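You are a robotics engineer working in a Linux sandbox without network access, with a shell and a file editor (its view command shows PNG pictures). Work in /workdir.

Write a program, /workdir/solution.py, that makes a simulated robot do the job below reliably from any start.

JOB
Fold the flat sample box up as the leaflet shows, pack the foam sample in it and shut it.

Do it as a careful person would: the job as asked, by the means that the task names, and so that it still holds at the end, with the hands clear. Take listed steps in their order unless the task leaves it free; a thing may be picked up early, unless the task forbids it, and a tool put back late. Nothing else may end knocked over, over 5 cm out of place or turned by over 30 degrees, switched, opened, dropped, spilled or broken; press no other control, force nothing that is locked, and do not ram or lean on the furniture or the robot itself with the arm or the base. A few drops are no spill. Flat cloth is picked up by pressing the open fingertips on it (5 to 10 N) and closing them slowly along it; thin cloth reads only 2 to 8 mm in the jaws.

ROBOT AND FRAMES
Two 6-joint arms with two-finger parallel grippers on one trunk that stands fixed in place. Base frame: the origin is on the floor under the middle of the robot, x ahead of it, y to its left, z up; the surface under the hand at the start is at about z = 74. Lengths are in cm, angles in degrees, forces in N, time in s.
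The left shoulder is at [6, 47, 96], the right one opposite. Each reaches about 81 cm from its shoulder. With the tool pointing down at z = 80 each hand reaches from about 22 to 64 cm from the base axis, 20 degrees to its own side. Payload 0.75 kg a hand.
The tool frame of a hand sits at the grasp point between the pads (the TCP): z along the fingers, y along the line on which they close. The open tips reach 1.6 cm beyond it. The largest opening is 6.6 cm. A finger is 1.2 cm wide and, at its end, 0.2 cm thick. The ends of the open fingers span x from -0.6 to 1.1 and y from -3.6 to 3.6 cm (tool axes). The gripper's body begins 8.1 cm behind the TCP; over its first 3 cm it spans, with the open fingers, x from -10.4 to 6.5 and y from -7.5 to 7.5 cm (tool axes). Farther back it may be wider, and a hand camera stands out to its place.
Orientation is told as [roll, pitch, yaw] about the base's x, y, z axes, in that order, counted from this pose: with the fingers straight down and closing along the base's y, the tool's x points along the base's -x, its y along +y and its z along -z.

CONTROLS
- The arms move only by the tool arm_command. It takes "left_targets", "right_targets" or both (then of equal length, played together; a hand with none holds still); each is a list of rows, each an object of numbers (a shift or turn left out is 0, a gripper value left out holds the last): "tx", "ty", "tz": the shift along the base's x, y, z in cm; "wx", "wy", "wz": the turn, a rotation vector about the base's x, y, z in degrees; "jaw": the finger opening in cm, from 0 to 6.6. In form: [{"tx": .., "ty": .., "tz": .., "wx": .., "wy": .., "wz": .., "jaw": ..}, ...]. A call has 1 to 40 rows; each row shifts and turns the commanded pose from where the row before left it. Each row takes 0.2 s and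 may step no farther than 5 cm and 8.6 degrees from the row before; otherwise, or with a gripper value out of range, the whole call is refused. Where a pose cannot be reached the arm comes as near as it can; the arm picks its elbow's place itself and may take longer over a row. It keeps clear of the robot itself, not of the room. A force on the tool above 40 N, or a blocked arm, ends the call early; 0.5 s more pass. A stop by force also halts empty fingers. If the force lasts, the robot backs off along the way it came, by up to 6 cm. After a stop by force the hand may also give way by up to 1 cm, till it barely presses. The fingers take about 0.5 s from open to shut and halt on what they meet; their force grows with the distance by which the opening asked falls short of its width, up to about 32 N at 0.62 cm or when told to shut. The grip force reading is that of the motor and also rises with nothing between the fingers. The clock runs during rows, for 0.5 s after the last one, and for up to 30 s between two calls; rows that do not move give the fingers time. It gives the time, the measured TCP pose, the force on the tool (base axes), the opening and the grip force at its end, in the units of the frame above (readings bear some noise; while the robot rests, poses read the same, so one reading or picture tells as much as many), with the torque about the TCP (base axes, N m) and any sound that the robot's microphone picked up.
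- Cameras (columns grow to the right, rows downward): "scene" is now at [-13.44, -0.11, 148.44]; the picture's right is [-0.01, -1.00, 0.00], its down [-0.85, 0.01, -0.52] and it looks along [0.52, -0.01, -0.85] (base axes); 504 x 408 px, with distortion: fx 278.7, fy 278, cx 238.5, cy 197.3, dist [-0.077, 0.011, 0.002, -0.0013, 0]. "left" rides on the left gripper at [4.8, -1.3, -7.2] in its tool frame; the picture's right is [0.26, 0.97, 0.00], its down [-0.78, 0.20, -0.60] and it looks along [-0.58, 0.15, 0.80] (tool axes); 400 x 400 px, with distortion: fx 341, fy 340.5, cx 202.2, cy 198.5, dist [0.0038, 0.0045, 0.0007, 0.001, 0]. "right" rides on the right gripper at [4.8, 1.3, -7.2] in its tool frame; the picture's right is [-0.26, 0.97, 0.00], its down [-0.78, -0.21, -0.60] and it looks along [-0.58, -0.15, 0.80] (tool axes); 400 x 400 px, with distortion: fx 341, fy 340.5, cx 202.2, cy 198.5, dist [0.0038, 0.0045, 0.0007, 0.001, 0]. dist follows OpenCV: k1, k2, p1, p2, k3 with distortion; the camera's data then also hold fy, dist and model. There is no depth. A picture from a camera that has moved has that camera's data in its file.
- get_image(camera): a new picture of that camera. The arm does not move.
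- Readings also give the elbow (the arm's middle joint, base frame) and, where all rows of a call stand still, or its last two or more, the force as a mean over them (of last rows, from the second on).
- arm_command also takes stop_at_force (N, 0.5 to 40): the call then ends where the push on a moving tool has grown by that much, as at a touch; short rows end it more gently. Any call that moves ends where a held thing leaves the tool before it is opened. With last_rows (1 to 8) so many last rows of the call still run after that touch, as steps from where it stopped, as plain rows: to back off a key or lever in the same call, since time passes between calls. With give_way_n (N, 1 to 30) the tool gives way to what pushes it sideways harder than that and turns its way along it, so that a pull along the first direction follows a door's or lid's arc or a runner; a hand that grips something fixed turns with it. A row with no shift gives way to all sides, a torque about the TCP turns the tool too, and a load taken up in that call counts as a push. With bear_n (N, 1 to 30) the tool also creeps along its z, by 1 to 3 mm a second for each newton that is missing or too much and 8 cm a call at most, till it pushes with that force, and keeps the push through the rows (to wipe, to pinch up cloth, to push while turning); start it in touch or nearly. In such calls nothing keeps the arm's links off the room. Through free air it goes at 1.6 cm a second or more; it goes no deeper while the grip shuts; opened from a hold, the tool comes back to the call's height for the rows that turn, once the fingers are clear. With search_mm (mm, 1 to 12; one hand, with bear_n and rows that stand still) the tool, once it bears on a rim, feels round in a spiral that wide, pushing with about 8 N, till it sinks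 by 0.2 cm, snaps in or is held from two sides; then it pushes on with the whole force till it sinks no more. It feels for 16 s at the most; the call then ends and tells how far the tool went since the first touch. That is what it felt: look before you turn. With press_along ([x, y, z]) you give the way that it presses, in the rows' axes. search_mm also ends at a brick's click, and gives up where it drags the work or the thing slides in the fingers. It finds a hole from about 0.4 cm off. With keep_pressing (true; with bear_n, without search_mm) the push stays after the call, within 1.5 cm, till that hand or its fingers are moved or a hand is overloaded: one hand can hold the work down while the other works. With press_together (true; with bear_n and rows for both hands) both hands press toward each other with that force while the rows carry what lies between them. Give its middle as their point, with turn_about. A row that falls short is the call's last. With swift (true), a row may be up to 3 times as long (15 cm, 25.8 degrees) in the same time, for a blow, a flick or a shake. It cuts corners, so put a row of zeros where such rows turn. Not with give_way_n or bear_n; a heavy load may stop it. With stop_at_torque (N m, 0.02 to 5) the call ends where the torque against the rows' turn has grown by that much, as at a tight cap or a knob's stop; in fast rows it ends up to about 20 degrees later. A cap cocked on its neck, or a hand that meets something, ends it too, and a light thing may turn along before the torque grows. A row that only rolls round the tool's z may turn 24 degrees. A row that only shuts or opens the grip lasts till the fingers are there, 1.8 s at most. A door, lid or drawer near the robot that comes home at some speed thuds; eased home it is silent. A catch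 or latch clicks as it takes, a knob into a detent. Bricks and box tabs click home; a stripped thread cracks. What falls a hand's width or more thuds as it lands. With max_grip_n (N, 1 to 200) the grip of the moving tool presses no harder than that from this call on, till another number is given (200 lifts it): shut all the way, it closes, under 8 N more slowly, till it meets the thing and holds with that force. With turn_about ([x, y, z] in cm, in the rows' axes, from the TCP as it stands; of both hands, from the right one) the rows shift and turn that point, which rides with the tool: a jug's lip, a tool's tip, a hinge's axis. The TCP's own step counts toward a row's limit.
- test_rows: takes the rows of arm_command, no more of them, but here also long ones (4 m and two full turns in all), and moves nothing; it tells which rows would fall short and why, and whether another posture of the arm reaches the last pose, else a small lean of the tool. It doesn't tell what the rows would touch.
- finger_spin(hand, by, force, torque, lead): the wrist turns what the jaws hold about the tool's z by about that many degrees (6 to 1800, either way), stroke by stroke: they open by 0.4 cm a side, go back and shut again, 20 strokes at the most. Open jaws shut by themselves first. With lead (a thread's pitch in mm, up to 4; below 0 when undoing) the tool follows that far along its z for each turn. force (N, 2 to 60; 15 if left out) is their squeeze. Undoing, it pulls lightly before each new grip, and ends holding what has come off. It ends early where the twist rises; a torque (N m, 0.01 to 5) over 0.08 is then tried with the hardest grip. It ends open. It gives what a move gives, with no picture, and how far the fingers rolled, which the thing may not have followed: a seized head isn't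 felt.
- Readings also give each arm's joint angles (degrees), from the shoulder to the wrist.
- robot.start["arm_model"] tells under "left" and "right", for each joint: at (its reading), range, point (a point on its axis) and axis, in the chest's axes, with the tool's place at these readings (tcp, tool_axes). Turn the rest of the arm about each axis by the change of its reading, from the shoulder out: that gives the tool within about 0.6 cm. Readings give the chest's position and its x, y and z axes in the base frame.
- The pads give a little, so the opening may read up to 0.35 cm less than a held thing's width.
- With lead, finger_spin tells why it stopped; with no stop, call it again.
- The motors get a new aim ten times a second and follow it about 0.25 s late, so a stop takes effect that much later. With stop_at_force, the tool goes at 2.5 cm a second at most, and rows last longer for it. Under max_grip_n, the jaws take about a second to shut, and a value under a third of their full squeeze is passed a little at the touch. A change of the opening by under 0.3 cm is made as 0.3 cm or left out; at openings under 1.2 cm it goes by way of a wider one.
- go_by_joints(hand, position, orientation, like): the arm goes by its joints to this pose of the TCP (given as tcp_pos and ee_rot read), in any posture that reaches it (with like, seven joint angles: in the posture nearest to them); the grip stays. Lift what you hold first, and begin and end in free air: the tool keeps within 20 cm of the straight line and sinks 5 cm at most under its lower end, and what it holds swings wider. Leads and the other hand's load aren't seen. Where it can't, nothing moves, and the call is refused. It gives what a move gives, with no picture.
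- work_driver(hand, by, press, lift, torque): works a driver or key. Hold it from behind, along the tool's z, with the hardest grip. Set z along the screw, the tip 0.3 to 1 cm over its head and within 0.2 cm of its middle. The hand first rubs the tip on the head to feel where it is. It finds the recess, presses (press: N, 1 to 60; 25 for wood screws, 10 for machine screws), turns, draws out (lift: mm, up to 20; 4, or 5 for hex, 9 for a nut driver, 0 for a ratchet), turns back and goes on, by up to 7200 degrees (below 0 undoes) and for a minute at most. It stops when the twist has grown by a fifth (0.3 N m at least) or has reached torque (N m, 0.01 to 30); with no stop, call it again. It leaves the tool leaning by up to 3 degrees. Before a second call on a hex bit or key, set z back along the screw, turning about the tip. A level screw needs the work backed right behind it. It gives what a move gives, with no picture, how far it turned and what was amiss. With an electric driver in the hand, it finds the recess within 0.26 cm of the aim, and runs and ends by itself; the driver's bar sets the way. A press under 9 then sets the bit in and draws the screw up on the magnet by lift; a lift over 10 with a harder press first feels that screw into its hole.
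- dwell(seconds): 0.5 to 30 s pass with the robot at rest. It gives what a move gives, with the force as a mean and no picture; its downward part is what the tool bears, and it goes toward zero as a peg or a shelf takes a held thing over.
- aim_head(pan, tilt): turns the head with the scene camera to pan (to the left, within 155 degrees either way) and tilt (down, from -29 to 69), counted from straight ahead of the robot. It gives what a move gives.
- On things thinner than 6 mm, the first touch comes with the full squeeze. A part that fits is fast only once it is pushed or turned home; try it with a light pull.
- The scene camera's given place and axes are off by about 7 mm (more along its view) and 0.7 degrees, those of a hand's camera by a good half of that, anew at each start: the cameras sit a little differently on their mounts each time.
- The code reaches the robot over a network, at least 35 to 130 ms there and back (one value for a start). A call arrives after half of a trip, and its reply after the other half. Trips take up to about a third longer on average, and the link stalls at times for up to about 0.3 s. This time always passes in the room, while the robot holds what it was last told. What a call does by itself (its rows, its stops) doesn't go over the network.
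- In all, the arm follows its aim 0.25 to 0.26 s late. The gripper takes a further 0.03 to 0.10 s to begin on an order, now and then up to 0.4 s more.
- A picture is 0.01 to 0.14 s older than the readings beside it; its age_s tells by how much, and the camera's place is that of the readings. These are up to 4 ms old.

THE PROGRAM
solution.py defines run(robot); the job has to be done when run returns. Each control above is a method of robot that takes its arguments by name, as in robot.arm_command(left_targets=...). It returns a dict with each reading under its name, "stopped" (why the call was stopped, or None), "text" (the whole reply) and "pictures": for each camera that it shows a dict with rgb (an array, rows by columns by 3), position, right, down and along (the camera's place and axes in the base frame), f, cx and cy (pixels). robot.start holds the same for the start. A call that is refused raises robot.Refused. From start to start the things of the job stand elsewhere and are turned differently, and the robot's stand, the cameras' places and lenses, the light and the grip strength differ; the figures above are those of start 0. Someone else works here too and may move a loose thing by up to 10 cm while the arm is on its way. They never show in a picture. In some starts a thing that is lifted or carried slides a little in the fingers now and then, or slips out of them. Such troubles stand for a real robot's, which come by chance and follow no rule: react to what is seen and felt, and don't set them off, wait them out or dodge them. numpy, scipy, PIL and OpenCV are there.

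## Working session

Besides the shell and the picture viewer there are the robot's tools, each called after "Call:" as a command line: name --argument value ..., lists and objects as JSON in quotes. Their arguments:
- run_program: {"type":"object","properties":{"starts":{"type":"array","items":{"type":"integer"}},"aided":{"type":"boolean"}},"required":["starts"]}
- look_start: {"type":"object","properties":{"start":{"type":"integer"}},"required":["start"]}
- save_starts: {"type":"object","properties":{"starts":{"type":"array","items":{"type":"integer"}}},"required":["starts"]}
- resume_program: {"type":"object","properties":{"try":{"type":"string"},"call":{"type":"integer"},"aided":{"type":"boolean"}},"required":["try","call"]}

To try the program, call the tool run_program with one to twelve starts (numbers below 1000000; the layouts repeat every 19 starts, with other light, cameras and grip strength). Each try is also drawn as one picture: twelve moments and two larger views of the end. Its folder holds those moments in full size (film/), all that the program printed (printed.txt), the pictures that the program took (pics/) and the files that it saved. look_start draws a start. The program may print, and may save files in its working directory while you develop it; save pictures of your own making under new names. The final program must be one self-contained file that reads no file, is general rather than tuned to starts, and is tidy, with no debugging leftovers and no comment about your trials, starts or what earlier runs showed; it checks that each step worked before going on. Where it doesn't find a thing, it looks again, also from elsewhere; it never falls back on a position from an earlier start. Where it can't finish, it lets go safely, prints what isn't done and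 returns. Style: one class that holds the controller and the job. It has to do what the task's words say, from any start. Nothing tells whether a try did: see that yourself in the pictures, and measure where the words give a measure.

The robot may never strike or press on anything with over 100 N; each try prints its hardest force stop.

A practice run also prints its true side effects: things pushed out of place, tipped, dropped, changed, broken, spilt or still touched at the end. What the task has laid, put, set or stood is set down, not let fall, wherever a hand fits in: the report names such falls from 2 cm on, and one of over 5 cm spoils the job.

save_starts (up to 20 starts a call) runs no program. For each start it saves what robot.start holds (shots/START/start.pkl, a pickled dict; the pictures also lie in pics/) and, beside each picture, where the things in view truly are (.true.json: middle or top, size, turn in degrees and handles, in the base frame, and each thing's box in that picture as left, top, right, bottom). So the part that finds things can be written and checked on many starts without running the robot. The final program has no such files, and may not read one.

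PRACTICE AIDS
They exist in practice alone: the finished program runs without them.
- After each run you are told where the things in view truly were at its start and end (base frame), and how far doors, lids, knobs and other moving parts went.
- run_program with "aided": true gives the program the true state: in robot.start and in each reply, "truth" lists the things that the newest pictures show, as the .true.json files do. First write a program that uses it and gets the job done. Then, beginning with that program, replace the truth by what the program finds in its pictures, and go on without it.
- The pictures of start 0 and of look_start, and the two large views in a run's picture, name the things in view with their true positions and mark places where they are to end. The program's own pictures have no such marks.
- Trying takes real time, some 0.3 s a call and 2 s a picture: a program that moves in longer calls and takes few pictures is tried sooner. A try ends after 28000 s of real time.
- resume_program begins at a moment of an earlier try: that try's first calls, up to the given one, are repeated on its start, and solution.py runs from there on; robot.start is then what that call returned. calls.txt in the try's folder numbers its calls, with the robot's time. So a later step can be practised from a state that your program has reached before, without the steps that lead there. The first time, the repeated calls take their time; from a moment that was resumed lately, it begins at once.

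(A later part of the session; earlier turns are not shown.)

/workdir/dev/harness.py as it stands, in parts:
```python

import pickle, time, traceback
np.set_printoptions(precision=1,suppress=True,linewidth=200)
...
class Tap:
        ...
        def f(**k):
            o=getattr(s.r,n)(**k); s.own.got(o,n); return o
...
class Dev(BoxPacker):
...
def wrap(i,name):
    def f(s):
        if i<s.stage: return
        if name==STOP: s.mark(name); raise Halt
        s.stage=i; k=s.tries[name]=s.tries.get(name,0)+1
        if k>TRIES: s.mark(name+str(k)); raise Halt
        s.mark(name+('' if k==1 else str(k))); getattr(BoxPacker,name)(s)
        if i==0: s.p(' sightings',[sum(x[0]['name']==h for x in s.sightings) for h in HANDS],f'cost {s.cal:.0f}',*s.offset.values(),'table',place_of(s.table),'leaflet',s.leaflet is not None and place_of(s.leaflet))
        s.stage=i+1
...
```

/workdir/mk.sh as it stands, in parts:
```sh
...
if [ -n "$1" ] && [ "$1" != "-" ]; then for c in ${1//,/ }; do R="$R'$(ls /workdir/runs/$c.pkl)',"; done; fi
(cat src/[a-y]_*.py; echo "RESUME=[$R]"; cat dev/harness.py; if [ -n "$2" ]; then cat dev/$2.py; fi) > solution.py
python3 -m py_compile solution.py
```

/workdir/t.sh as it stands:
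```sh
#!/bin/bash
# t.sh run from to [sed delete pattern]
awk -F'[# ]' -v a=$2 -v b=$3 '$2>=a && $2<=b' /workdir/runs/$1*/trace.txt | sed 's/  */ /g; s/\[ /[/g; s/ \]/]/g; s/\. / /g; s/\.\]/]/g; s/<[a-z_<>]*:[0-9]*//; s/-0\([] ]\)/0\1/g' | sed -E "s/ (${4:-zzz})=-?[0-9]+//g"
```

Call:
run_program --starts '[79,65,211,250,255,249,252,253,259,264]' --aided true

```text
start 79: the program ran to its end; ended at 946 s after 415 calls; force stops 0; side effects: none; picture: runs/090_start79/film.png
truly, at the start (base frame, cm): flat sample box middle [32.1, 6.4, 74.1], turned 14.0 degrees; foam sample middle [33.4, -19.2, 75.7], turned -160.0 degrees; flat sample box inside top [32.1, 6.5, 74.2], turned 14.0 degrees; flat sample box right back ear middle [41.2, 20.4, 74.1], turned to 0.0 degrees (shut 90.0, open 0.0); flat sample box right side middle [44.0, 9.2, 74.1], turned to 0.0 degrees (shut 90.0, open 0.0); flat sample box back wall middle [29.4, 17.6, 74.1], turned to -0.0 degrees (shut 90.0, open 0.0); leaflet for the sample box middle [59.8, 8.3, 87.3], turned -92.0 degrees; flat sample box right lid wing middle [37.6, 31.5, 74.1], turned to 0.0 degrees (shut 90.0, open 0.0); flat sample box lid middle [26.7, 28.5, 74.1], turned to 0.0 degrees (shut 90.0, open 0.0); flat sample box right front ear middle [46.7, -2.1, 74.1], turned to -0.0 degrees (shut 90.0, open 0.0); flat sample box front wall middle [34.8, -4.9, 74.1], turned to -0.0 degrees (shut 90.0, open 0.0); flat sample box left side middle [20.2, 3.5, 74.1], turned to 0.0 degrees (shut 90.0, open 0.0); flat sample box wall top middle [35.5, -7.6, 74.1], turned to -0.0 degrees (shut 90.0, open 0.0); flat sample box left front ear middle [23.0, -7.8, 74.1], turned to -0.0 degrees (shut 90.0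, open 0.0); flat sample box inner wall middle [36.1, -10.3, 74.1], turned to -0.0 degrees (shut 90.0, open 0.0); flat sample box lid flap middle [24.2, 39.0, 74.1], turned to 0.0 degrees (shut 90.0, open 0.0)
truly, at the end (base frame, cm): flat sample box middle [35.4, 3.7, 74.1], turned 2.0 degrees; foam sample middle [62.2, -38.0, 75.7], turned -135.0 degrees; flat sample box inside top [35.4, 3.8, 74.2], turned 2.0 degrees; flat sample box lid flap middle [34.3, 37.2, 74.1], turned to 0.1 degrees (shut 90.0, open 0.0); flat sample box lid middle [34.6, 26.4, 74.1], turned to 0.1 degrees (shut 90.0, open 0.0); flat sample box left lid wing middle [23.3, 26.4, 74.3], turned to 6.4 degrees (shut 90.0, open 0.0); flat sample box right lid wing middle [45.9, 27.2, 74.1], turned to 0.5 degrees (shut 90.0, open 0.0); flat sample box back wall middle [35.0, 15.2, 74.1], turned to -0.2 degrees (shut 90.0, open 0.0); flat sample box right back ear middle [41.9, 12.7, 76.7], turned to 87.5 degrees (shut 90.0, open 0.0); flat sample box wall top middle [35.7, -5.1, 79.3], turned to 90.9 degrees (shut 90.0, open 0.0); flat sample box inner wall middle [35.6, -4.8, 76.7], turned to 88.3 degrees (shut 90.0, open 0.0)
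truly, parts that move: flat sample box right back ear turns from 90 (shut) to 0 (open) degrees: 0 at the start, -25.6 to 155.6 on the way, 87.5 at the end; flat sample box right side turns from 90 (shut) to 0 (open) degrees: 0 at the start, 0 to 148.4 on the way, 89.7 at the end; flat sample box back wall turns from 90 (shut) to 0 (open) degrees: -0 at the start, -3.4 to 10.5 on the way, -0.2 at the end; flat sample box right lid wing turns from 90 (shut) to 0 (open) degrees: 0 at the start, 0 to 0.6 on the way, 0.5 at the end; flat sample box lid turns from 90 (shut) to 0 (open) degrees: 0 at the start, -1.8 to 2.3 on the way, 0.1 at the end; flat sample box right front ear turns from 90 (shut) to 0 (open) degrees: -0 at the start, -10 to 155.5 on the way, 87.9 at the end; flat sample box front wall turns from 90 (shut) to 0 (open) degrees: -0 at the start, -0 to 90.5 on the way, 89.9 at the end; flat sample box left side turns from 90 (shut) to 0 (open) degrees: 0 at the start, 0 to 149.6 on the way, 89.3 at the end
EXC

start 65: the program ran to its end; ended at 849 s after 393 calls; force stops 0; side effects: none; picture: runs/090_start65/film.png
truly, at the start (base frame, cm): flat sample box middle [35.4, 11.3, 74.1], turned 61.0 degrees; foam sample middle [56.3, -8.9, 75.7], turned 170.0 degrees; flat sample box inside top [35.3, 11.3, 74.2], turned 61.0 degrees; flat sample box left front ear middle [39.6, -5.0, 74.1], turned to -0.0 degrees (shut 90.0, open 0.0); flat sample box left side middle [29.4, 0.6, 74.1], turned to 0.0 degrees (shut 90.0, open 0.0); flat sample box front wall middle [45.5, 5.6, 74.1], turned to -0.0 degrees (shut 90.0, open 0.0); flat sample box wall top middle [48.0, 4.3, 74.1], turned to -0.0 degrees (shut 90.0, open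 0.0); flat sample box inner wall middle [50.4, 2.9, 74.1], turned to -0.0 degrees (shut 90.0, open 0.0); leaflet for the sample box middle [61.0, 33.6, 87.3], turned -44.0 degrees; flat sample box right side middle [41.3, 21.9, 74.1], turned to 0.0 degrees (shut 90.0, open 0.0); flat sample box right back ear middle [31.3, 27.5, 74.1], turned to 0.0 degrees (shut 90.0, open 0.0); flat sample box back wall middle [25.3, 16.9, 74.1], turned to -0.0 degrees (shut 90.0, open 0.0); flat sample box right front ear middle [51.5, 16.2, 74.1], turned to -0.0 degrees (shut 90.0, open 0.0); flat sample box right lid wing middle [20.7, 32.4, 74.1], turned to 0.0 degrees (shut 90.0, open 0.0); flat sample box lid middle [15.5, 22.3, 74.1], turned to 0.0 degrees (shut 90.0, open 0.0)
truly, at the end (base frame, cm): flat sample box middle [39.1, 0.1, 74.1], turned 14.0 degrees; foam sample middle [59.2, -26.5, 75.7], turned 135.0 degrees; flat sample box inside top [39.1, 0.3, 74.2], turned 14.0 degrees; flat sample box lid flap middle [30.9, 32.7, 74.1], turned to 0.1 degrees (shut 90.0, open 0.0); flat sample box lid middle [33.5, 22.2, 74.1], turned to -0.1 degrees (shut 90.0, open 0.0); flat sample box right lid wing middle [44.4, 25.4, 74.1], turned to 0.8 degrees (shut 90.0, open 0.0); leaflet for the sample box middle [61.0, 33.6, 87.3], turned -44.0 degrees; flat sample box left lid wing middle [22.5, 19.8, 74.1], turned to 1.1 degrees (shut 90.0, open 0.0); flat sample box wall top middle [41.3, -8.3, 79.3], turned to 91.2 degrees (shut 90.0, open 0.0); flat sample box back wall middle [36.3, 11.4, 74.1], turned to 0.1 degrees (shut 90.0, open 0.0); flat sample box right back ear middle [43.6, 10.4, 76.7], turned to 87.8 degrees (shut 90.0, open 0.0); flat sample box front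 wall middle [41.3, -8.6, 76.7], turned to 89.5 degrees (shut 90.0, open 0.0); flat sample box inner wall middle [41.2, -8.1, 76.7], turned to 88.0 degrees (shut 90.0, open 0.0)
truly, parts that move: flat sample box left front ear turns from 90 (shut) to 0 (open) degrees: -0 at the start, -1.9 to 153.3 on the way, 89.6 at the end; flat sample box left side turns from 90 (shut) to 0 (open) degrees: 0 at the start, 0 to 138.2 on the way, 89.3 at the end; flat sample box front wall turns from 90 (shut) to 0 (open) degrees: -0 at the start, -0 to 90.5 on the way, 89.5 at the end; flat sample box wall top turns from 90 (shut) to 0 (open) degrees: -0 at the start, -0 to 102.6 on the way, 91.2 at the end; flat sample box inner wall turns from 90 (shut) to 0 (open) degrees: -0 at the start, -0 to 106 on the way, 88 at the end; flat sample box right side turns from 90 (shut) to 0 (open) degrees: 0 at the start, 0 to 148.2 on the way, 89.3 at the end; flat sample box right back ear turns from 90 (shut) to 0 (open) degrees: 0 at the start, -25 to 156.8 on the way, 87.8 at the end; flat sample box back wall turns from 90 (shut) to 0 (open) degrees: -0 at the start, -3.8 to 11.7 on the way, 0.1 at the end
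EXC

start 211: the program ran to its end; ended at 780 s after 350 calls; force stops 0; side effects: none; picture: runs/090_start211/film.png
truly, at the start (base frame, cm): flat sample box middle [30.5, 9.8, 74.1], turned 8.0 degrees; foam sample middle [43.5, -16.6, 75.7], turned -27.0 degrees; flat sample box inside top [30.5, 9.9, 74.2], turned 8.0 degrees; flat sample box inner wall middle [32.8, -7.2, 74.1], turned to -0.0 degrees (shut 90.0, open 0.0); flat sample box wall top middle [32.5, -4.4, 74.1], turned to -0.0 degrees (shut 90.0, open 0.0); flat sample box front wall middle [32.1, -1.6, 74.1], turned to -0.0 degrees (shut 90.0, open 0.0); flat sample box right back ear middle [41.0, 22.9, 74.1], turned to 0.0 degrees (shut 90.0, open 0.0); flat sample box back wall middle [28.9, 21.3, 74.1], turned to -0.0 degrees (shut 90.0, open 0.0); flat sample box right side middle [42.6, 11.5, 74.1], turned to 0.0 degrees (shut 90.0, open 0.0); flat sample box right front ear middle [44.1, -0.1, 74.1], turned to -0.0 degrees (shut 90.0, open 0.0); flat sample box right lid wing middle [38.6, 34.3, 74.1], turned to 0.0 degrees (shut 90.0, open 0.0); flat sample box lid middle [27.4, 32.4, 74.1], turned to 0.0 degrees (shut 90.0, open 0.0); leaflet for the sample box middle [63.7, 19.7, 87.3], turned -93.0 degrees; flat sample box lid flap middle [25.9, 43.1, 74.1], turned to 0.0 degrees (shut 90.0, open 0.0)
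truly, at the end (base frame, cm): flat sample box middle [34.6, 3.9, 74.1], turned -1.0 degrees; foam sample middle [59.5, -29.0, 75.7], turned -90.0 degrees; flat sample box inside top [34.6, 4.1, 74.2], turned -1.0 degrees; flat sample box lid flap middle [35.1, 37.5, 74.1], turned to 0.0 degrees (shut 90.0, open 0.0); flat sample box lid middle [34.9, 26.7, 74.1], turned to -0.0 degrees (shut 90.0, open 0.0); flat sample box left lid wing middle [23.6, 27.2, 74.5], turned to 10.9 degrees (shut 90.0, open 0.0); flat sample box right lid wing middle [46.2, 26.9, 74.1], turned to 0.7 degrees (shut 90.0, open 0.0); flat sample box left back ear middle [27.9, 12.8, 76.7], turned to 88.5 degrees (shut 90.0, open 0.0); flat sample box back wall middle [34.8, 15.5, 74.1], turned to 0.0 degrees (shut 90.0, open 0.0); flat sample box right back ear middle [41.6, 12.7, 76.7], turned to 87.3 degrees (shut 90.0, open 0.0); flat sample box wall top middle [34.5, -4.8, 79.3], turned to 90.5 degrees (shut 90.0, open 0.0); leaflet for the sample box middle [63.7, 19.7, 87.3], turned -93.0 degrees; flat sample box front wall middle [34.5, -5.0, 76.7], turned to 89.5 degrees (shut 90.0, open 0.0); flat sample box inner wall middle [34.5, -4.5, 76.7], turned to 88.7 degrees (shut 90.0, open 0.0)
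truly, parts that move: flat sample box inner wall turns from 90 (shut) to 0 (open) degrees: -0 at the start, -0 to 102.8 on the way, 88.7 at the end; flat sample box wall top turns from 90 (shut) to 0 (open) degrees: -0 at the start, -0 to 102.1 on the way, 90.5 at the end; flat sample box front wall turns from 90 (shut) to 0 (open) degrees: -0 at the start, -0 to 90.5 on the way, 89.5 at the end; flat sample box right back ear turns from 90 (shut) to 0 (open) degrees: 0 at the start, -10.1 to 155.3 on the way, 87.3 at the end; flat sample box back wall turns from 90 (shut) to 0 (open) degrees: -0 at the start, -1.7 to 1.7 on the way, 0 at the end; flat sample box right side turns from 90 (shut) to 0 (open) degrees: 0 at the start, 0 to 142.7 on the way, 89.7 at the end; flat sample box right front ear turns from 90 (shut) to 0 (open) degrees: -0 at the start, -10.2 to 154.1 on the way, 89.6 at the end; flat sample box right lid wing turns from 90 (shut) to 0 (open) degrees: 0 at the start, 0 to 0.7 on the way, 0.7 at the end
While folding the front wall: a move ended early: out of reach.
EXC

start 250: the program ran to its end; ended at 962 s after 419 calls; force stops 0; side effects: none; picture: runs/090_start250/film.png
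truly, at the start (base frame, cm): flat sample box middle [32.1, 6.4, 74.1], turned 14.0 degrees; foam sample middle [33.4, -19.2, 75.7], turned -160.0 degrees; flat sample box inside top [32.1, 6.5, 74.2], turned 14.0 degrees; flat sample box right back ear middle [41.2, 20.4, 74.1], turned to 0.0 degrees (shut 90.0, open 0.0); flat sample box back wall middle [29.4, 17.6, 74.1], turned to -0.0 degrees (shut 90.0, open 0.0); flat sample box right side middle [44.0, 9.2, 74.1], turned to 0.0 degrees (shut 90.0, open 0.0); flat sample box right lid wing middle [37.6, 31.5, 74.1], turned to 0.0 degrees (shut 90.0, open 0.0); flat sample box lid middle [26.7, 28.5, 74.1], turned to 0.0 degrees (shut 90.0, open 0.0); leaflet for the sample box middle [59.8, 8.3, 87.3], turned -92.0 degrees; flat sample box inner wall middle [36.1, -10.3, 74.1], turned to -0.0 degrees (shut 90.0, open 0.0); flat sample box wall top middle [35.5, -7.6, 74.1], turned to -0.0 degrees (shut 90.0, open 0.0); flat sample box front wall middle [34.8, -4.9, 74.1], turned to -0.0 degrees (shut 90.0, open 0.0); flat sample box left front ear middle [23.0, -7.8, 74.1], turned to -0.0 degrees (shut 90.0, open 0.0); flat sample box right front ear middle [46.7, -2.1, 74.1], turned to -0.0 degrees (shut 90.0, open 0.0); flat sample box left side middle [20.2, 3.5, 74.1], turned to 0.0 degrees (shut 90.0, open 0.0); flat sample box lid flap middle [24.2, 39.0, 74.1], turned to 0.0 degrees (shut 90.0, open 0.0)
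truly, at the end (base frame, cm): flat sample box middle [35.4, 8.6, 74.1], turned -2.0 degrees; foam sample middle [62.9, -40.7, 75.7], turned -180.0 degrees; flat sample box inside top [35.4, 8.7, 74.2], turned -2.0 degrees; flat sample box lid flap middle [36.3, 42.1, 74.1], turned to 0.1 degrees (shut 90.0, open 0.0); flat sample box left lid wing middle [24.7, 32.0, 74.3], turned to 4.2 degrees (shut 90.0, open 0.0); flat sample box lid middle [36.0, 31.4, 74.1], turned to 0.1 degrees (shut 90.0, open 0.0); flat sample box left back ear middle [28.8, 17.6, 76.7], turned to 88.1 degrees (shut 90.0, open 0.0); flat sample box right lid wing middle [47.3, 31.4, 74.1], turned to 0.6 degrees (shut 90.0, open 0.0); flat sample box back wall middle [35.7, 20.2, 74.1], turned to -0.2 degrees (shut 90.0, open 0.0); flat sample box right back ear middle [42.5, 17.3, 76.7], turned to 86.7 degrees (shut 90.0, open 0.0); flat sample box left side middle [25.8, 8.8, 76.7], turned to 89.8 degrees (shut 90.0, open 0.0); flat sample box right side middle [45.0, 8.3, 76.7], turned to 89.9 degrees (shut 90.0, open 0.0)
truly, parts that move: flat sample box right back ear turns from 90 (shut) to 0 (open) degrees: 0 at the start, -27.7 to 154 on the way, 86.7 at the end; flat sample box back wall turns from 90 (shut) to 0 (open) degrees: -0 at the start, -3.7 to 10.9 on the way, -0.2 at the end; flat sample box right side turns from 90 (shut) to 0 (open) degrees: 0 at the start, 0 to 149.9 on the way, 89.9 at the end; flat sample box right lid wing turns from 90 (shut) to 0 (open) degrees: 0 at the start, 0 to 0.6 on the way, 0.6 at the end; flat sample box lid turns from 90 (shut) to 0 (open) degrees: 0 at the start, -2 to 2.6 on the way, 0.1 at the end; flat sample box inner wall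 turns from 90 (shut) to 0 (open) degrees: -0 at the start, -0 to 106.2 on the way, 106.1 at the end; flat sample box wall top turns from 90 (shut) to 0 (open) degrees: -0 at the start, -0 to 102.2 on the way, 93.4 at the end; flat sample box front wall turns from 90 (shut) to 0 (open) degrees: -0 at the start, -0 to 90.5 on the way, 89.7 at the end
EXC

start 255: the program ran to its end; ended at 818 s after 346 calls; force stops 0; side effects: none; picture: runs/090_start255/film.png
truly, at the start (base frame, cm): flat sample box middle [35.4, 11.3, 74.1], turned 61.0 degrees; foam sample middle [56.3, -8.9, 75.7], turned 170.0 degrees; flat sample box inside top [35.3, 11.3, 74.2], turned 61.0 degrees; leaflet for the sample box middle [61.0, 33.6, 87.3], turned -44.0 degrees; flat sample box right side middle [41.3, 21.9, 74.1], turned to 0.0 degrees (shut 90.0, open 0.0); flat sample box right back ear middle [31.3, 27.5, 74.1], turned to 0.0 degrees (shut 90.0, open 0.0); flat sample box right front ear middle [51.5, 16.2, 74.1], turned to -0.0 degrees (shut 90.0, open 0.0); flat sample box back wall middle [25.3, 16.9, 74.1], turned to -0.0 degrees (shut 90.0, open 0.0); flat sample box front wall middle [45.5, 5.6, 74.1], turned to -0.0 degrees (shut 90.0, open 0.0); flat sample box right lid wing middle [20.7, 32.4, 74.1], turned to 0.0 degrees (shut 90.0, open 0.0); flat sample box wall top middle [48.0, 4.3, 74.1], turned to -0.0 degrees (shut 90.0, open 0.0); flat sample box inner wall middle [50.4, 2.9, 74.1], turned to -0.0 degrees (shut 90.0, open 0.0); flat sample box lid middle [15.5, 22.3, 74.1], turned to 0.0 degrees (shut 90.0, open 0.0); flat sample box left side middle [29.4, 0.6, 74.1], turned to 0.0 degrees (shut 90.0, open 0.0); flat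 sample box left front ear middle [39.6, -5.0, 74.1], turned to -0.0 degrees (shut 90.0, open 0.0)
truly, at the end (base frame, cm): flat sample box middle [39.0, 0.2, 74.1], turned 15.0 degrees; foam sample middle [64.8, -26.5, 75.7], turned 44.0 degrees; flat sample box inside top [39.0, 0.3, 74.2], turned 15.0 degrees; flat sample box lid flap middle [30.6, 32.7, 74.1], turned to 0.1 degrees (shut 90.0, open 0.0); flat sample box lid middle [33.3, 22.2, 74.1], turned to 0.2 degrees (shut 90.0, open 0.0); flat sample box right lid wing middle [44.2, 25.4, 74.1], turned to 0.7 degrees (shut 90.0, open 0.0); leaflet for the sample box middle [61.0, 33.6, 87.3], turned -44.0 degrees; flat sample box left lid wing middle [22.3, 19.7, 74.5], turned to 10.5 degrees (shut 90.0, open 0.0); flat sample box back wall middle [36.1, 11.4, 74.1], turned to -0.3 degrees (shut 90.0, open 0.0); flat sample box wall top middle [41.3, -8.3, 79.3], turned to 91.0 degrees (shut 90.0, open 0.0); flat sample box right back ear middle [43.4, 10.5, 76.7], turned to 87.2 degrees (shut 90.0, open 0.0); flat sample box inner wall middle [41.2, -8.0, 76.7], turned to 88.2 degrees (shut 90.0, open 0.0)
truly, parts that move: flat sample box right side turns from 90 (shut) to 0 (open) degrees: 0 at the start, 0 to 139.8 on the way, 89.4 at the end; flat sample box right back ear turns from 90 (shut) to 0 (open) degrees: 0 at the start, -4.4 to 154.8 on the way, 87.2 at the end; flat sample box right front ear turns from 90 (shut) to 0 (open) degrees: -0 at the start, -10.6 to 155 on the way, 89.6 at the end; flat sample box back wall turns from 90 (shut) to 0 (open) degrees: -0 at the start, -2.8 to 1.7 on the way, -0.3 at the end; flat sample box front wall turns from 90 (shut) to 0 (open) degrees: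 -0 at the start, -0 to 90.5 on the way, 90 at the end; flat sample box right lid wing turns from 90 (shut) to 0 (open) degrees: 0 at the start, 0 to 0.8 on the way, 0.7 at the end; flat sample box wall top turns from 90 (shut) to 0 (open) degrees: -0 at the start, -0 to 99.1 on the way, 91 at the end; flat sample box inner wall turns from 90 (shut) to 0 (open) degrees: -0 at the start, -0 to 107 on the way, 88.2 at the end
While raising the sides: the foam has moved.
EXC

start 249: the program ran to its end; ended at 812 s after 373 calls; force stops 0; side effects: none; picture: runs/090_start249/film.png
truly, at the start (base frame, cm): flat sample box middle [30.5, 9.8, 74.1], turned 8.0 degrees; foam sample middle [43.5, -16.6, 75.7], turned -27.0 degrees; flat sample box inside top [30.5, 9.9, 74.2], turned 8.0 degrees; flat sample box right back ear middle [41.0, 22.9, 74.1], turned to 0.0 degrees (shut 90.0, open 0.0); flat sample box inner wall middle [32.8, -7.2, 74.1], turned to -0.0 degrees (shut 90.0, open 0.0); flat sample box back wall middle [28.9, 21.3, 74.1], turned to -0.0 degrees (shut 90.0, open 0.0); flat sample box wall top middle [32.5, -4.4, 74.1], turned to -0.0 degrees (shut 90.0, open 0.0); flat sample box front wall middle [32.1, -1.6, 74.1], turned to -0.0 degrees (shut 90.0, open 0.0); flat sample box right side middle [42.6, 11.5, 74.1], turned to 0.0 degrees (shut 90.0, open 0.0); flat sample box right lid wing middle [38.6, 34.3, 74.1], turned to 0.0 degrees (shut 90.0, open 0.0); flat sample box lid middle [27.4, 32.4, 74.1], turned to 0.0 degrees (shut 90.0, open 0.0); flat sample box right front ear middle [44.1, -0.1, 74.1], turned to -0.0 degrees (shut 90.0, open 0.0); leaflet for the sample box middle [63.7, 19.7, 87.3],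 turned -93.0 degrees; flat sample box lid flap middle [25.9, 43.1, 74.1], turned to 0.0 degrees (shut 90.0, open 0.0)
truly, at the end (base frame, cm): flat sample box middle [36.1, 0.5, 74.1], turned 1.0 degrees; foam sample middle [60.1, -31.7, 75.7], turned 0.0 degrees; flat sample box inside top [36.1, 0.6, 74.2], turned 1.0 degrees; flat sample box lid flap middle [35.8, 34.0, 74.1], turned to 0.0 degrees (shut 90.0, open 0.0); flat sample box left lid wing middle [24.6, 23.5, 74.5], turned to 11.5 degrees (shut 90.0, open 0.0); flat sample box lid middle [35.9, 23.3, 74.1], turned to 0.2 degrees (shut 90.0, open 0.0); flat sample box right lid wing middle [47.2, 23.7, 74.1], turned to 0.5 degrees (shut 90.0, open 0.0); flat sample box wall top middle [36.1, -8.3, 79.3], turned to 92.6 degrees (shut 90.0, open 0.0); flat sample box back wall middle [36.0, 12.1, 74.1], turned to -0.2 degrees (shut 90.0, open 0.0); flat sample box front wall middle [36.1, -8.5, 76.7], turned to 89.5 degrees (shut 90.0, open 0.0); flat sample box inner wall middle [36.1, -8.0, 76.7], turned to 86.6 degrees (shut 90.0, open 0.0); flat sample box right back ear middle [42.9, 9.8, 76.7], turned to 79.7 degrees (shut 90.0, open 0.0); leaflet for the sample box middle [63.7, 19.7, 87.3], turned -93.0 degrees; flat sample box right front ear middle [42.8, -8.2, 76.7], turned to 89.6 degrees (shut 90.0, open 0.0)
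truly, parts that move: flat sample box right back ear turns from 90 (shut) to 0 (open) degrees: 0 at the start, -10.4 to 154.9 on the way, 79.7 at the end; flat sample box inner wall turns from 90 (shut) to 0 (open) degrees: -0 at the start, -0 to 106.7 on the way, 86.6 at the end; flat sample box back wall turns from 90 (shut) to 0 (open) degrees: -0 at the start, -1.9 to 1.8 on the way, -0.2 at the end; flat sample box wall top turns from 90 (shut) to 0 (open) degrees: -0 at the start, -0 to 102.2 on the way, 92.6 at the end; flat sample box front wall turns from 90 (shut) to 0 (open) degrees: -0 at the start, -0 to 90.6 on the way, 89.5 at the end; flat sample box right side turns from 90 (shut) to 0 (open) degrees: 0 at the start, 0 to 142.8 on the way, 89.6 at the end; flat sample box right lid wing turns from 90 (shut) to 0 (open) degrees: 0 at the start, 0 to 0.5 on the way, 0.5 at the end; flat sample box lid turns from 90 (shut) to 0 (open) degrees: 0 at the start, -0.6 to 10 on the way, 0.2 at the end
While folding the front wall: a move ended early: out of reach.
EXC

start 252: the program ran to its end; ended at 881 s after 393 calls; force stops 0; side effects: none; picture: runs/090_start252/film.png
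truly, at the start (base frame, cm): flat sample box middle [32.0, 28.4, 74.1], turned -6.0 degrees; foam sample middle [38.2, -4.1, 75.7], turned 107.0 degrees; flat sample box inside top [32.0, 28.6, 74.2], turned -6.0 degrees; flat sample box inner wall middle [30.3, 11.3, 74.1], turned to -0.0 degrees (shut 90.0, open 0.0); flat sample box wall top middle [30.6, 14.1, 74.1], turned to -0.0 degrees (shut 90.0, open 0.0); flat sample box right front ear middle [43.0, 15.6, 74.1], turned to -0.0 degrees (shut 90.0, open 0.0); flat sample box front wall middle [30.9, 16.9, 74.1], turned to -0.0 degrees (shut 90.0, open 0.0); flat sample box back wall middle [33.2, 40.0, 74.1], turned to -0.0 degrees (shut 90.0, open 0.0); flat sample box left back ear middle [21.1, 41.1, 74.1], turned to 0.0 degrees (shut 90.0, open 0.0); flat sample box left side middle [19.9, 29.7, 74.1], turned to 0.0 degrees (shut 90.0, open 0.0); flat sample box lid middle [34.3, 51.1, 74.1], turned to 0.0 degrees (shut 90.0, open 0.0); flat sample box right back ear middle [45.3, 38.7, 74.1], turned to 0.0 degrees (shut 90.0, open 0.0); flat sample box right side middle [44.2, 27.2, 74.1], turned to 0.0 degrees (shut 90.0, open 0.0); flat sample box left lid wing middle [23.1, 52.6, 74.1], turned to 0.0 degrees (shut 90.0, open 0.0); flat sample box right lid wing middle [45.6, 50.4, 74.1], turned to 0.0 degrees (shut 90.0, open 0.0); leaflet for the sample box middle [61.3, 31.2, 87.3], turned -95.0 degrees
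truly, at the end (base frame, cm): flat sample box middle [36.4, 2.0, 74.1], turned 1.0 degrees; foam sample middle [58.9, -25.9, 75.7], turned -180.0 degrees; flat sample box inside top [36.4, 2.1, 74.2], turned 1.0 degrees; flat sample box lid flap middle [35.6, 35.5, 74.1], turned to 0.0 degrees (shut 90.0, open 0.0); flat sample box left lid wing middle [24.6, 24.8, 74.5], turned to 10.6 degrees (shut 90.0, open 0.0); flat sample box lid middle [35.9, 24.7, 74.1], turned to 0.0 degrees (shut 90.0, open 0.0); flat sample box right lid wing middle [47.2, 25.4, 74.1], turned to 0.8 degrees (shut 90.0, open 0.0); leaflet for the sample box middle [61.3, 31.2, 87.3], turned -95.0 degrees; yellow t-shirt middle [25.9, -68.9, 77.5], its own corners (two of the hem, then the upper outer ends) [[17.9, -68.4, 74.2], [25.6, -66.5, 74.1], [27.7, -78.9, 74.1], [19.9, -61.7, 74.3]], the middle of its top edge [35.2, -74.1, 74.2], 18% lying open; flat sample box left back ear middle [29.4, 10.6, 76.7], turned to 88.2 degrees (shut 90.0, open 0.0); flat sample box back wall middle [36.2, 13.5, 74.1], turned to -0.0 degrees (shut 90.0, open 0.0); flat sample box right back ear middle [43.1, 11.0, 76.7], turned to 87.0 degrees (shut 90.0, open 0.0); flat sample box wall top middle [36.7, -6.8, 79.3], turned to 90.5 degrees (shut 90.0, open 0.0); flat sample box front wall middle [36.7, -7.0, 76.7], turned to 89.5 degrees (shut 90.0, open 0.0); flat sample box inner wall middle [36.7, -6.5, 76.7], turned to 88.7 degrees (shut 90.0, open 0.0)
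truly, parts that move: flat sample box inner wall turns from 90 (shut) to 0 (open) degrees: -0 at the start, -0 to 109 on the way, 88.7 at the end; flat sample box wall top turns from 90 (shut) to 0 (open) degrees: -0 at the start, -0 to 101 on the way, 90.5 at the end; flat sample box right front ear turns from 90 (shut) to 0 (open) degrees: -0 at the start, -14.3 to 154.7 on the way, 89.6 at the end; flat sample box front wall turns from 90 (shut) to 0 (open) degrees: -0 at the start, -0 to 90.6 on the way, 89.5 at the end; flat sample box back wall turns from 90 (shut) to 0 (open) degrees: -0 at the start, -2.4 to 1.7 on the way, -0 at the end; flat sample box left back ear turns from 90 (shut) to 0 (open) degrees: 0 at the start, -39.4 to 156.5 on the way, 88.2 at the end; flat sample box left side turns from 90 (shut) to 0 (open) degrees: 0 at the start, 0 to 152.7 on the way, 89.2 at the end; flat sample box lid turns from 90 (shut) to 0 (open) degrees: 0 at the start, -1 to 10.4 on the way, 0 at the end
EXC

start 253: the program ran to its end; ended at 845 s after 365 calls; force stops 0; side effects: none; picture: runs/090_start253/film.png
truly, at the start (base frame, cm): flat sample box middle [27.3, 14.5, 74.1], turned 10.0 degrees; foam sample middle [35.4, -12.2, 75.7], turned -176.0 degrees; flat sample box inside top [27.3, 14.7, 74.2], turned 10.0 degrees; leaflet for the sample box middle [60.1, 24.4, 87.3], turned -94.0 degrees; flat sample box right back ear middle [37.3, 27.9, 74.1], turned to 0.0 degrees (shut 90.0, open 0.0); flat sample box right lid wing middle [34.5, 39.3, 74.1], turned to 0.0 degrees (shut 90.0, open 0.0); flat sample box right side middle [39.3, 16.6, 74.1], turned to 0.0 degrees (shut 90.0, open 0.0); flat sample box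 back wall middle [25.3, 25.9, 74.1], turned to -0.0 degrees (shut 90.0, open 0.0); flat sample box inner wall middle [30.2, -2.4, 74.1], turned to -0.0 degrees (shut 90.0, open 0.0); flat sample box wall top middle [29.8, 0.3, 74.1], turned to -0.0 degrees (shut 90.0, open 0.0); flat sample box lid middle [23.4, 37.0, 74.1], turned to 0.0 degrees (shut 90.0, open 0.0); flat sample box front wall middle [29.3, 3.1, 74.1], turned to -0.0 degrees (shut 90.0, open 0.0); flat sample box right front ear middle [41.3, 5.1, 74.1], turned to -0.0 degrees (shut 90.0, open 0.0); flat sample box lid flap middle [21.6, 47.6, 74.1], turned to 0.0 degrees (shut 90.0, open 0.0)
truly, at the end (base frame, cm): flat sample box middle [36.3, 5.5, 74.1], turned 4.0 degrees; foam sample middle [59.5, -31.8, 75.7], turned -90.0 degrees; flat sample box inside top [36.3, 5.6, 74.2], turned 4.0 degrees; flat sample box lid flap middle [33.9, 39.0, 74.1], turned to 0.1 degrees (shut 90.0, open 0.0); flat sample box lid middle [34.7, 28.2, 74.1], turned to 0.1 degrees (shut 90.0, open 0.0); flat sample box left lid wing middle [23.4, 27.8, 74.1], turned to 1.1 degrees (shut 90.0, open 0.0); flat sample box right lid wing middle [46.0, 29.4, 74.1], turned to 0.8 degrees (shut 90.0, open 0.0); flat sample box back wall middle [35.5, 17.0, 74.1], turned to -0.1 degrees (shut 90.0, open 0.0); flat sample box left back ear middle [28.8, 13.7, 76.7], turned to 89.6 degrees (shut 90.0, open 0.0); flat sample box right back ear middle [42.5, 15.3, 76.7], turned to 76.2 degrees (shut 90.0, open 0.0); leaflet for the sample box middle [60.1, 24.4, 87.3], turned -94.0 degrees; yellow t-shirt middle [25.9, -73.9, 77.5], its own corners (two of the hem, then the upper outer ends) [[17.9, -73.4, 74.2], [25.6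, -71.5, 74.1], [27.7, -83.9, 74.1], [19.9, -66.7, 74.3]], the middle of its top edge [35.2, -79.1, 74.2], 18% lying open; flat sample box left side middle [26.7, 4.8, 76.7], turned to 89.6 degrees (shut 90.0, open 0.0); flat sample box wall top middle [36.9, -3.3, 79.3], turned to 90.3 degrees (shut 90.0, open 0.0)
truly, parts that move: flat sample box right back ear turns from 90 (shut) to 0 (open) degrees: 0 at the start, -15.5 to 155.1 on the way, 76.2 at the end; flat sample box right lid wing turns from 90 (shut) to 0 (open) degrees: 0 at the start, 0 to 0.8 on the way, 0.8 at the end; flat sample box right side turns from 90 (shut) to 0 (open) degrees: 0 at the start, 0 to 147.8 on the way, 89.2 at the end; flat sample box back wall turns from 90 (shut) to 0 (open) degrees: -0 at the start, -2 to 12.4 on the way, -0.1 at the end; flat sample box inner wall turns from 90 (shut) to 0 (open) degrees: -0 at the start, -0 to 105.4 on the way, 88.9 at the end; flat sample box wall top turns from 90 (shut) to 0 (open) degrees: -0 at the start, -0 to 100.4 on the way, 90.3 at the end; flat sample box lid turns from 90 (shut) to 0 (open) degrees: 0 at the start, -0.7 to 4.4 on the way, 0.1 at the end; flat sample box front wall turns from 90 (shut) to 0 (open) degrees: -0 at the start, -0.1 to 90.5 on the way, 89.5 at the end
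EXC

start 259: the program ran to its end; ended at 781 s after 359 calls; force stops 0; side effects: none; picture: runs/090_start259/film.png
truly, at the start (base frame, cm): flat sample box middle [29.6, 12.5, 74.1], turned -10.0 degrees; foam sample middle [33.2, -11.8, 75.8], turned -87.0 degrees; flat sample box inside top [29.6, 12.6, 74.2], turned -10.0 degrees; flat sample box back wall middle [31.6, 23.9, 74.1], turned to -0.0 degrees (shut 90.0, open 0.0); flat sample box right front ear middle [39.5, -1.1, 74.1], turned to -0.0 degrees (shut 90.0, open 0.0); flat sample box inner wall middle [26.6, -4.4, 74.1], turned to -0.0 degrees (shut 90.0, open 0.0); flat sample box right back ear middle [43.6, 21.7, 74.1], turned to 0.0 degrees (shut 90.0, open 0.0); flat sample box wall top middle [27.1, -1.7, 74.1], turned to -0.0 degrees (shut 90.0, open 0.0); flat sample box front wall middle [27.6, 1.1, 74.1], turned to -0.0 degrees (shut 90.0, open 0.0); flat sample box right side middle [41.6, 10.4, 74.1], turned to 0.0 degrees (shut 90.0, open 0.0); flat sample box lid middle [33.6, 34.9, 74.1], turned to 0.0 degrees (shut 90.0, open 0.0); flat sample box right lid wing middle [44.8, 33.3, 74.1], turned to 0.0 degrees (shut 90.0, open 0.0); leaflet for the sample box middle [60.9, 13.1, 87.3], turned -88.0 degrees; flat sample box left lid wing middle [22.5, 37.3, 74.1], turned to 0.0 degrees (shut 90.0, open 0.0); flat sample box lid flap middle [35.5, 45.6, 74.1], turned to 0.0 degrees (shut 90.0, open 0.0)
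truly, at the end (base frame, cm): flat sample box middle [35.9, 2.1, 74.1], turned 0.0 degrees; foam sample middle [58.5, -32.0, 75.7], turned 180.0 degrees; flat sample box inside top [35.9, 2.2, 74.2], turned 0.0 degrees; flat sample box lid flap middle [35.8, 35.7, 74.1], turned to -0.1 degrees (shut 90.0, open 0.0); flat sample box left lid wing middle [24.5, 25.2, 74.5], turned to 11.2 degrees (shut 90.0, open 0.0); flat sample box lid middle [35.8, 24.9, 74.1], turned to 0.1 degrees (shut 90.0, open 0.0); flat sample box right lid wing middle [47.1, 25.3, 74.1], turned to 0.7 degrees (shut 90.0, open 0.0); flat sample box left back ear middle [29.0, 10.9, 76.7], turned to 88.9 degrees (shut 90.0, open 0.0); flat sample box back wall middle [35.8, 13.7, 74.1], turned to -0.1 degrees (shut 90.0, open 0.0); flat sample box right back ear middle [42.7, 11.0, 76.7], turned to 87.4 degrees (shut 90.0, open 0.0); flat sample box wall top middle [35.9, -6.7, 79.3], turned to 91.0 degrees (shut 90.0, open 0.0); yellow t-shirt middle [25.9, -73.9, 77.5], its own corners (two of the hem, then the upper outer ends) [[17.9, -73.4, 74.2], [25.6, -71.5, 74.1], [27.7, -83.9, 74.1], [19.9, -66.7, 74.3]], the middle of its top edge [35.2, -79.1, 74.2], 18% lying open; flat sample box left front ear middle [29.2, -6.7, 76.7], turned to 89.6 degrees (shut 90.0, open 0.0); flat sample box front wall middle [35.9, -6.9, 76.7], turned to 89.5 degrees (shut 90.0, open 0.0); flat sample box inner wall middle [35.9, -6.4, 76.7], turned to 88.2 degrees (shut 90.0, open 0.0)
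truly, parts that move: flat sample box back wall turns from 90 (shut) to 0 (open) degrees: -0 at the start, -3.1 to 1.7 on the way, -0.1 at the end; flat sample box right front ear turns from 90 (shut) to 0 (open) degrees: -0 at the start, -13.8 to 156 on the way, 89.6 at the end; flat sample box inner wall turns from 90 (shut) to 0 (open) degrees: -0 at the start, -0 to 105.9 on the way, 88.2 at the end; flat sample box right back ear turns from 90 (shut) to 0 (open) degrees: 0 at the start, -13.8 to 155.5 on the way, 87.4 at the end; flat sample box wall top turns from 90 (shut) to 0 (open) degrees: -0 at the start, -0 to 102.5 on the way, 91 at the end; flat sample box front wall turns from 90 (shut) to 0 (open) degrees: -0 at the start, -0 to 90.5 on the way, 89.5 at the end; flat sample box right side turns from 90 (shut) to 0 (open) degrees: 0 at the start, 0 to 144.5 on the way, 89.3 at the end; flat sample box lid turns from 90 (shut) to 0 (open) degrees: 0 at the start, -1.6 to 9 on the way, 0.1 at the end
EXC

start 264: the program ran to its end; ended at 632 s after 280 calls; force stops 0; side effects: none; picture: runs/090_start264/film.png
truly, at the start (base frame, cm): flat sample box middle [35.8, 1.5, 74.1], turned 15.0 degrees; foam sample middle [33.1, -18.4, 75.9], turned -139.0 degrees; flat sample box inside top [35.8, 1.7, 74.2], turned 15.0 degrees; flat sample box inner wall middle [40.4, -15.0, 74.1], turned to -0.0 degrees (shut 90.0, open 0.0); flat sample box wall top middle [39.6, -12.4, 74.1], turned to -0.0 degrees (shut 90.0, open 0.0); flat sample box left front ear middle [27.2, -12.9, 74.1], turned to 0.0 degrees (shut 90.0, open 0.0); flat sample box back wall middle [32.8, 12.7, 74.1], turned to 0.0 degrees (shut 90.0,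 open 0.0); flat sample box front wall middle [38.9, -9.6, 74.1], turned to 0.0 degrees (shut 90.0, open 0.0); flat sample box right side middle [47.6, 4.8, 74.1], turned to -0.0 degrees (shut 90.0, open 0.0); flat sample box right back ear middle [44.5, 15.8, 74.1], turned to -0.0 degrees (shut 90.0, open 0.0); flat sample box left side middle [24.0, -1.7, 74.1], turned to 0.0 degrees (shut 90.0, open 0.0); flat sample box left back ear middle [21.0, 9.4, 74.1], turned to 0.0 degrees (shut 90.0, open 0.0); flat sample box lid middle [29.8, 23.5, 74.1], turned to -0.0 degrees (shut 90.0, open 0.0); flat sample box right front ear middle [50.6, -6.5, 74.1], turned to 0.0 degrees (shut 90.0, open 0.0); flat sample box right lid wing middle [40.6, 26.9, 74.1], turned to 0.0 degrees (shut 90.0, open 0.0); leaflet for the sample box middle [65.4, 16.6, 87.3], turned -85.0 degrees
truly, at the end (base frame, cm): flat sample box middle [37.4, 0.9, 74.1], turned 4.0 degrees; foam sample middle [58.9, -27.0, 75.7], turned -91.0 degrees; flat sample box inside top [37.4, 1.0, 74.2], turned 4.0 degrees; flat sample box lid flap middle [35.2, 34.4, 74.1], turned to 0.0 degrees (shut 90.0, open 0.0); flat sample box lid middle [35.9, 23.6, 74.1], turned to 0.1 degrees (shut 90.0, open 0.0); flat sample box left lid wing middle [24.6, 23.3, 74.1], turned to 1.1 degrees (shut 90.0, open 0.0); flat sample box right lid wing middle [47.2, 24.7, 74.1], turned to 0.9 degrees (shut 90.0, open 0.0); flat sample box back wall middle [36.7, 12.4, 74.1], turned to -0.2 degrees (shut 90.0, open 0.0); flat sample box right back ear middle [43.7, 10.2, 76.7], turned to 87.3 degrees (shut 90.0, open 0.0); flat sample box wall top middle [38.0, -7.8, 79.3], turned to 92.1 degrees (shut 90.0, open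 0.0); flat sample box inner wall middle [37.9, -7.5, 76.7], turned to 87.1 degrees (shut 90.0, open 0.0)
truly, parts that move: flat sample box inner wall turns from 90 (shut) to 0 (open) degrees: -0 at the start, -0 to 107.6 on the way, 87.1 at the end; flat sample box wall top turns from 90 (shut) to 0 (open) degrees: -0 at the start, -0 to 98.9 on the way, 92.1 at the end; flat sample box left front ear turns from 90 (shut) to 0 (open) degrees: 0 at the start, -14.9 to 157.4 on the way, 89.6 at the end; flat sample box back wall turns from 90 (shut) to 0 (open) degrees: 0 at the start, -3.1 to 14.4 on the way, -0.2 at the end; flat sample box front wall turns from 90 (shut) to 0 (open) degrees: 0 at the start, 0 to 90.5 on the way, 89.5 at the end; flat sample box right side turns from 90 (shut) to 0 (open) degrees: -0 at the start, -0 to 145.3 on the way, 89.4 at the end; flat sample box right back ear turns from 90 (shut) to 0 (open) degrees: -0 at the start, -16 to 155.3 on the way, 87.3 at the end; flat sample box left side turns from 90 (shut) to 0 (open) degrees: 0 at the start, 0 to 145 on the way, 89.4 at the end
EXC
```

```bash
cd /workdir && tail -22 runs/090_start264/out.txt | cut -c1-200; for r in runs/090_*; do echo $r $(grep -E '^== prepare_lid ' $r/out.txt) $(grep -E 'Error' $r/out.txt | cut -c1-80); done
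```

```text
 #280 look 441/0 [36.9  1.6  4.2] err[-0.5  0.6  0.3] back=4(-0) lid=-5(0) fw=2(1) nw=-4(1)
 arranged lid 0s
Traceback (most recent call last):
  File "solution.py", line 2076, in run
    try: main(d)
         ~~~~^^^
  File "solution.py", line 2073, in main
    def main(d): d.run()
                 ~~~~~^^
  File "solution.py", line 1973, in run
    step()
    ~~~~^^
  File "solution.py", line 2068, in f
    s.mark(name+('' if k==1 else str(k))); getattr(BoxPacker,name)(s)
                                           ~~~~~~~~~~~~~~~~~~~~~~~^^^
  File "solution.py", line 1803, in prepare_lid
    if self.fold['back'] < 15 and self.fold_ears(EARS[:2]):
                                  ~~~~~~~~~~~~~~^^^^^^^^^^
TypeError: wrap.<locals>.f() takes 1 positional argument but 2 were given

end 280 630.6 cpu=52
#280 final [37.4  1.   3.9] front=90 top=92 inner=87 fbe=87 fw=1 nfe=90 nw=1
runs/090_start211 == prepare_lid call 337 t=752 cpu=76 TypeError: wrap.<locals>.f() takes 1 positional argument but 2 were given
runs/090_start249 == prepare_lid call 359 t=783 cpu=75 TypeError: wrap.<locals>.f() takes 1 positional argument but 2 were given
runs/090_start250 == prepare_lid call 418 t=962 cpu=104 TypeError: wrap.<locals>.f() takes 1 positional argument but 2 were given
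runs/090_start252 == prepare_lid call 392 t=880 cpu=88 TypeError: wrap.<locals>.f() takes 1 positional argument but 2 were given
runs/090_start253 == prepare_lid call 354 t=818 cpu=91 TypeError: wrap.<locals>.f() takes 1 positional argument but 2 were given
runs/090_start255 == prepare_lid call 335 t=788 cpu=73 TypeError: wrap.<locals>.f() takes 1 positional argument but 2 were given
runs/090_start259 == prepare_lid call 358 t=780 cpu=75 TypeError: wrap.<locals>.f() takes 1 positional argument but 2 were given
runs/090_start264 == prepare_lid call 279 t=631 cpu=51 TypeError: wrap.<locals>.f() takes 1 positional argument but 2 were given
runs/090_start65 == prepare_lid call 380 t=822 cpu=69 TypeError: wrap.<locals>.f() takes 1 positional argument but 2 were given
runs/090_start79 == prepare_lid call 414 t=945 cpu=92 TypeError: wrap.<locals>.f() takes 1 positional argument but 2 were given
```

```bash
cd /workdir && python3 - <<'E'
s=open('dev/harness.py').read()
s=s.replace("""    def f(s):
        if i<s.stage: return
""","""    def f(s,*a):
        if sys._getframe(1).f_code.co_name!='run': return getattr(BoxPacker,name)(s,*a)
        if i<s.stage: return
""").replace("import pickle, time","import sys, pickle, time")
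open('dev/harness.py','w').write(s)
E
sed -n '/== fold_front/,/Traceback/p' runs/090_start250/out.txt | cut -c1-150; ./t.sh 090_start250 385 418 'fs|ns|fbe|nbe|fw|nw|ffe|nfe' | cut -c1-150
```

```text
== fold_front call 360 t=840 cpu=91
 #361 look 426/6 [ 37. -11.  12.] err[-0.5  0.1 -0.9] front=6(0) inner=-8(-0)
 drag to [35.6  8.8 -3. ]
 #363 look 273/14 [ 37.  -11.   12.2] err[-0.5  0.  -0.6] inner=-8(-0)
 #372 look 423/0 [35.3  8.7 -3.3] err[-0.3 -0.1 -0.3] front=3 inner=-3(-0)
 arranged front 9s
 #374 look 293/7 [35.3  8.8 -3.2] err[-0.3 -0.  -0.2]
 #380 look 349/3 [35.3  8.7 -3.2] err[-0.3 -0.  -0.4]
 #391 look 338/7 [35.1  8.6 -3.2] err[-0.3  0.  -0.2] front=46(45) inner=-4(1)
 #405 look 194/18 [35.3  8.6 -2.4] err[-0.2 -0.  -0.1] top=90(74)
 #413 heard click, click
 #418 look 384/0 [35.1  8.6 -1.9] err[-0.3 -0.1 -0.3] front=87 inner=90
== prepare_lid call 418 t=962 cpu=104
 #419 look 388/0 [35.   8.4 -1.5] err[-0.4 -0.3  0.1] back=7(-0) lid=-6(0) fw=0(1) nw=3(4)
 arranged lid 0s
Traceback (most recent call last):
#385 raise_front:1709 r:[-2.9 -16.5 3.1] miss[-0.1 0 0.1] j6.59 [35.7 8.4 -3] tilt 10
#386 raise_front:1710 l:[-9.7 2 2.2] miss[0 0 0.1] j0.11 [35.4 8.6 -2.9] front=6 top=3 inner=2
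#387 raise_front:1712 l:[-9.7 2 2.2] miss[-0.1 0 0.1] j0.11 [35.4 8.6 -2.9] front=6 top=3 inner=2
#388 raise_front:1714 r:[-2.7 -6.7 12.2] miss[-0.3 -0.1 -0.2] j6.59 [35.4 8.6 -2.9] front=88 top=7 inner=6
#390 raise_front:1716 r:[-3.1 -23.7 6.8] miss[0 -0.2 -0.2] j6.59 [35.4 8.6 -2.9] front=45 top=1 inner=1
#392 tuck_inner_wall:1724 r:[4.1 -23.4 2.6] miss[0.4 0.2 0.1] j4.0 [35.4 8.6 -2.9] front=45 top=1 inner=1
#393 tuck_inner_wall:1725 r:[5 -7.2 5.6] miss[-0.5 -0.2 -0.4] j5.99 [35.4 8.6 -2.9] front=90 top=50 inner=14
#394 tuck_inner_wall:1725 r:[4.6 -7.6 4.8] miss[-0.1 0.1 -0.1] j5.62 [35.4 8.6 -2.9] front=90 top=67 inner=12
#395 tuck_inner_wall:1729 r:[4.6 -7.6 4.1] miss[-0.1 0.2 0.1] j5.05 [35.4 8.6 -2.9] front=90 top=88 inner=12
#396 tuck_inner_wall:1729 r:[4.6 -7.6 3.7] miss[-0.1 0.2 -0.1] j4.48 [35.4 8.6 -2.9] front=90 top=101 inner=14
#397 tuck_inner_wall:1729 r:[4.6 -7.9 2.2] miss[-0.1 0.2 0.4] j3.92 [35.4 8.6 -2.9] front=90 top=102 inner=35
#398 tuck_inner_wall:1729 r:[4.5 -8.1 1.6] miss[0 0.1 0.2] j3.08 [35.4 8.6 -2.9] front=90 top=102 inner=47
#399 tuck_inner_wall:1730 r:[4.7 -8.5 1.7] miss[-0.2 -0.3 -0.6] j1.24 [35.5 8.7 -2.5] front=89 top=84 inner=85
#404 lift_off:1203 l:[-9.5 2.1 9.5] miss[-0.1 0.1 -0.2] j3.0 [35.5 8.7 -2.3] front=90 top=74 inner=106
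#406 travel:461 l:[-9.4 -8.5 8.9] miss[0.1 -0.2 0] j3.51 [35.5 8.7 -2.3] top=74
#407 latch:1746 l:[-9.4 -8.8 6.4] miss[0.1 0.1 0.1] j3.51 [35.5 8.7 -2.3] top=74
#408 settle:374 l:[-9.4 -8.6 6.4] miss[0.2 0 0.1] j3.51 [35.5 8.7 -2.3] top=74
#409 settle:374 l:[-9.3 -8.6 6.4] miss[0 -0.1 0.1] j3.51 [35.5 8.7 -2.3] top=74
#410 settle:374 l:[-9.3 -8.8 6.5] miss[0 0.2 0] j3.51 [35.5 8.7 -2.3] top=74
#411 latch:1749 l:[-9.3 -8.6 5.4] miss[0 0 0] j3.51 [35.5 8.7 -2.3] top=74
#412 latch:1749 l:[-9.2 -9 5.3] miss[0 0.4 0.1] j3.46 [35.4 8.8 -1.6] tilt 4 top=81 back=-3 lid=-2
#413 latch:1752 r:[4.3 -8.8 1.1] miss[-0.1 -0.1 0] j1.54 [35.4 8.7 -1.8] tilt 5 top=93 back=-4 lid=-2
#414 latch:1760 l:[-9.1 -8.7 8.9] miss[-0.2 0.1 -0.1] j3.51 [35.4 8.7 -1.6] top=93
#415 travel:461 l:[-6.1 30.8 28.5] miss[0.2 0.3 -0.1] j3.51 [35.4 8.7 -1.6] top=93
#416 latch:1762 r:[4.1 -9.2 7.3] miss[0.1 0.3 0.7] j3.02 [35.4 8.7 -1.6] top=93
#417 travel:461 r:[-2.6 -49 28.6] miss[0 0.2 -0.2] j3.02 [35.4 8.7 -1.6]
```

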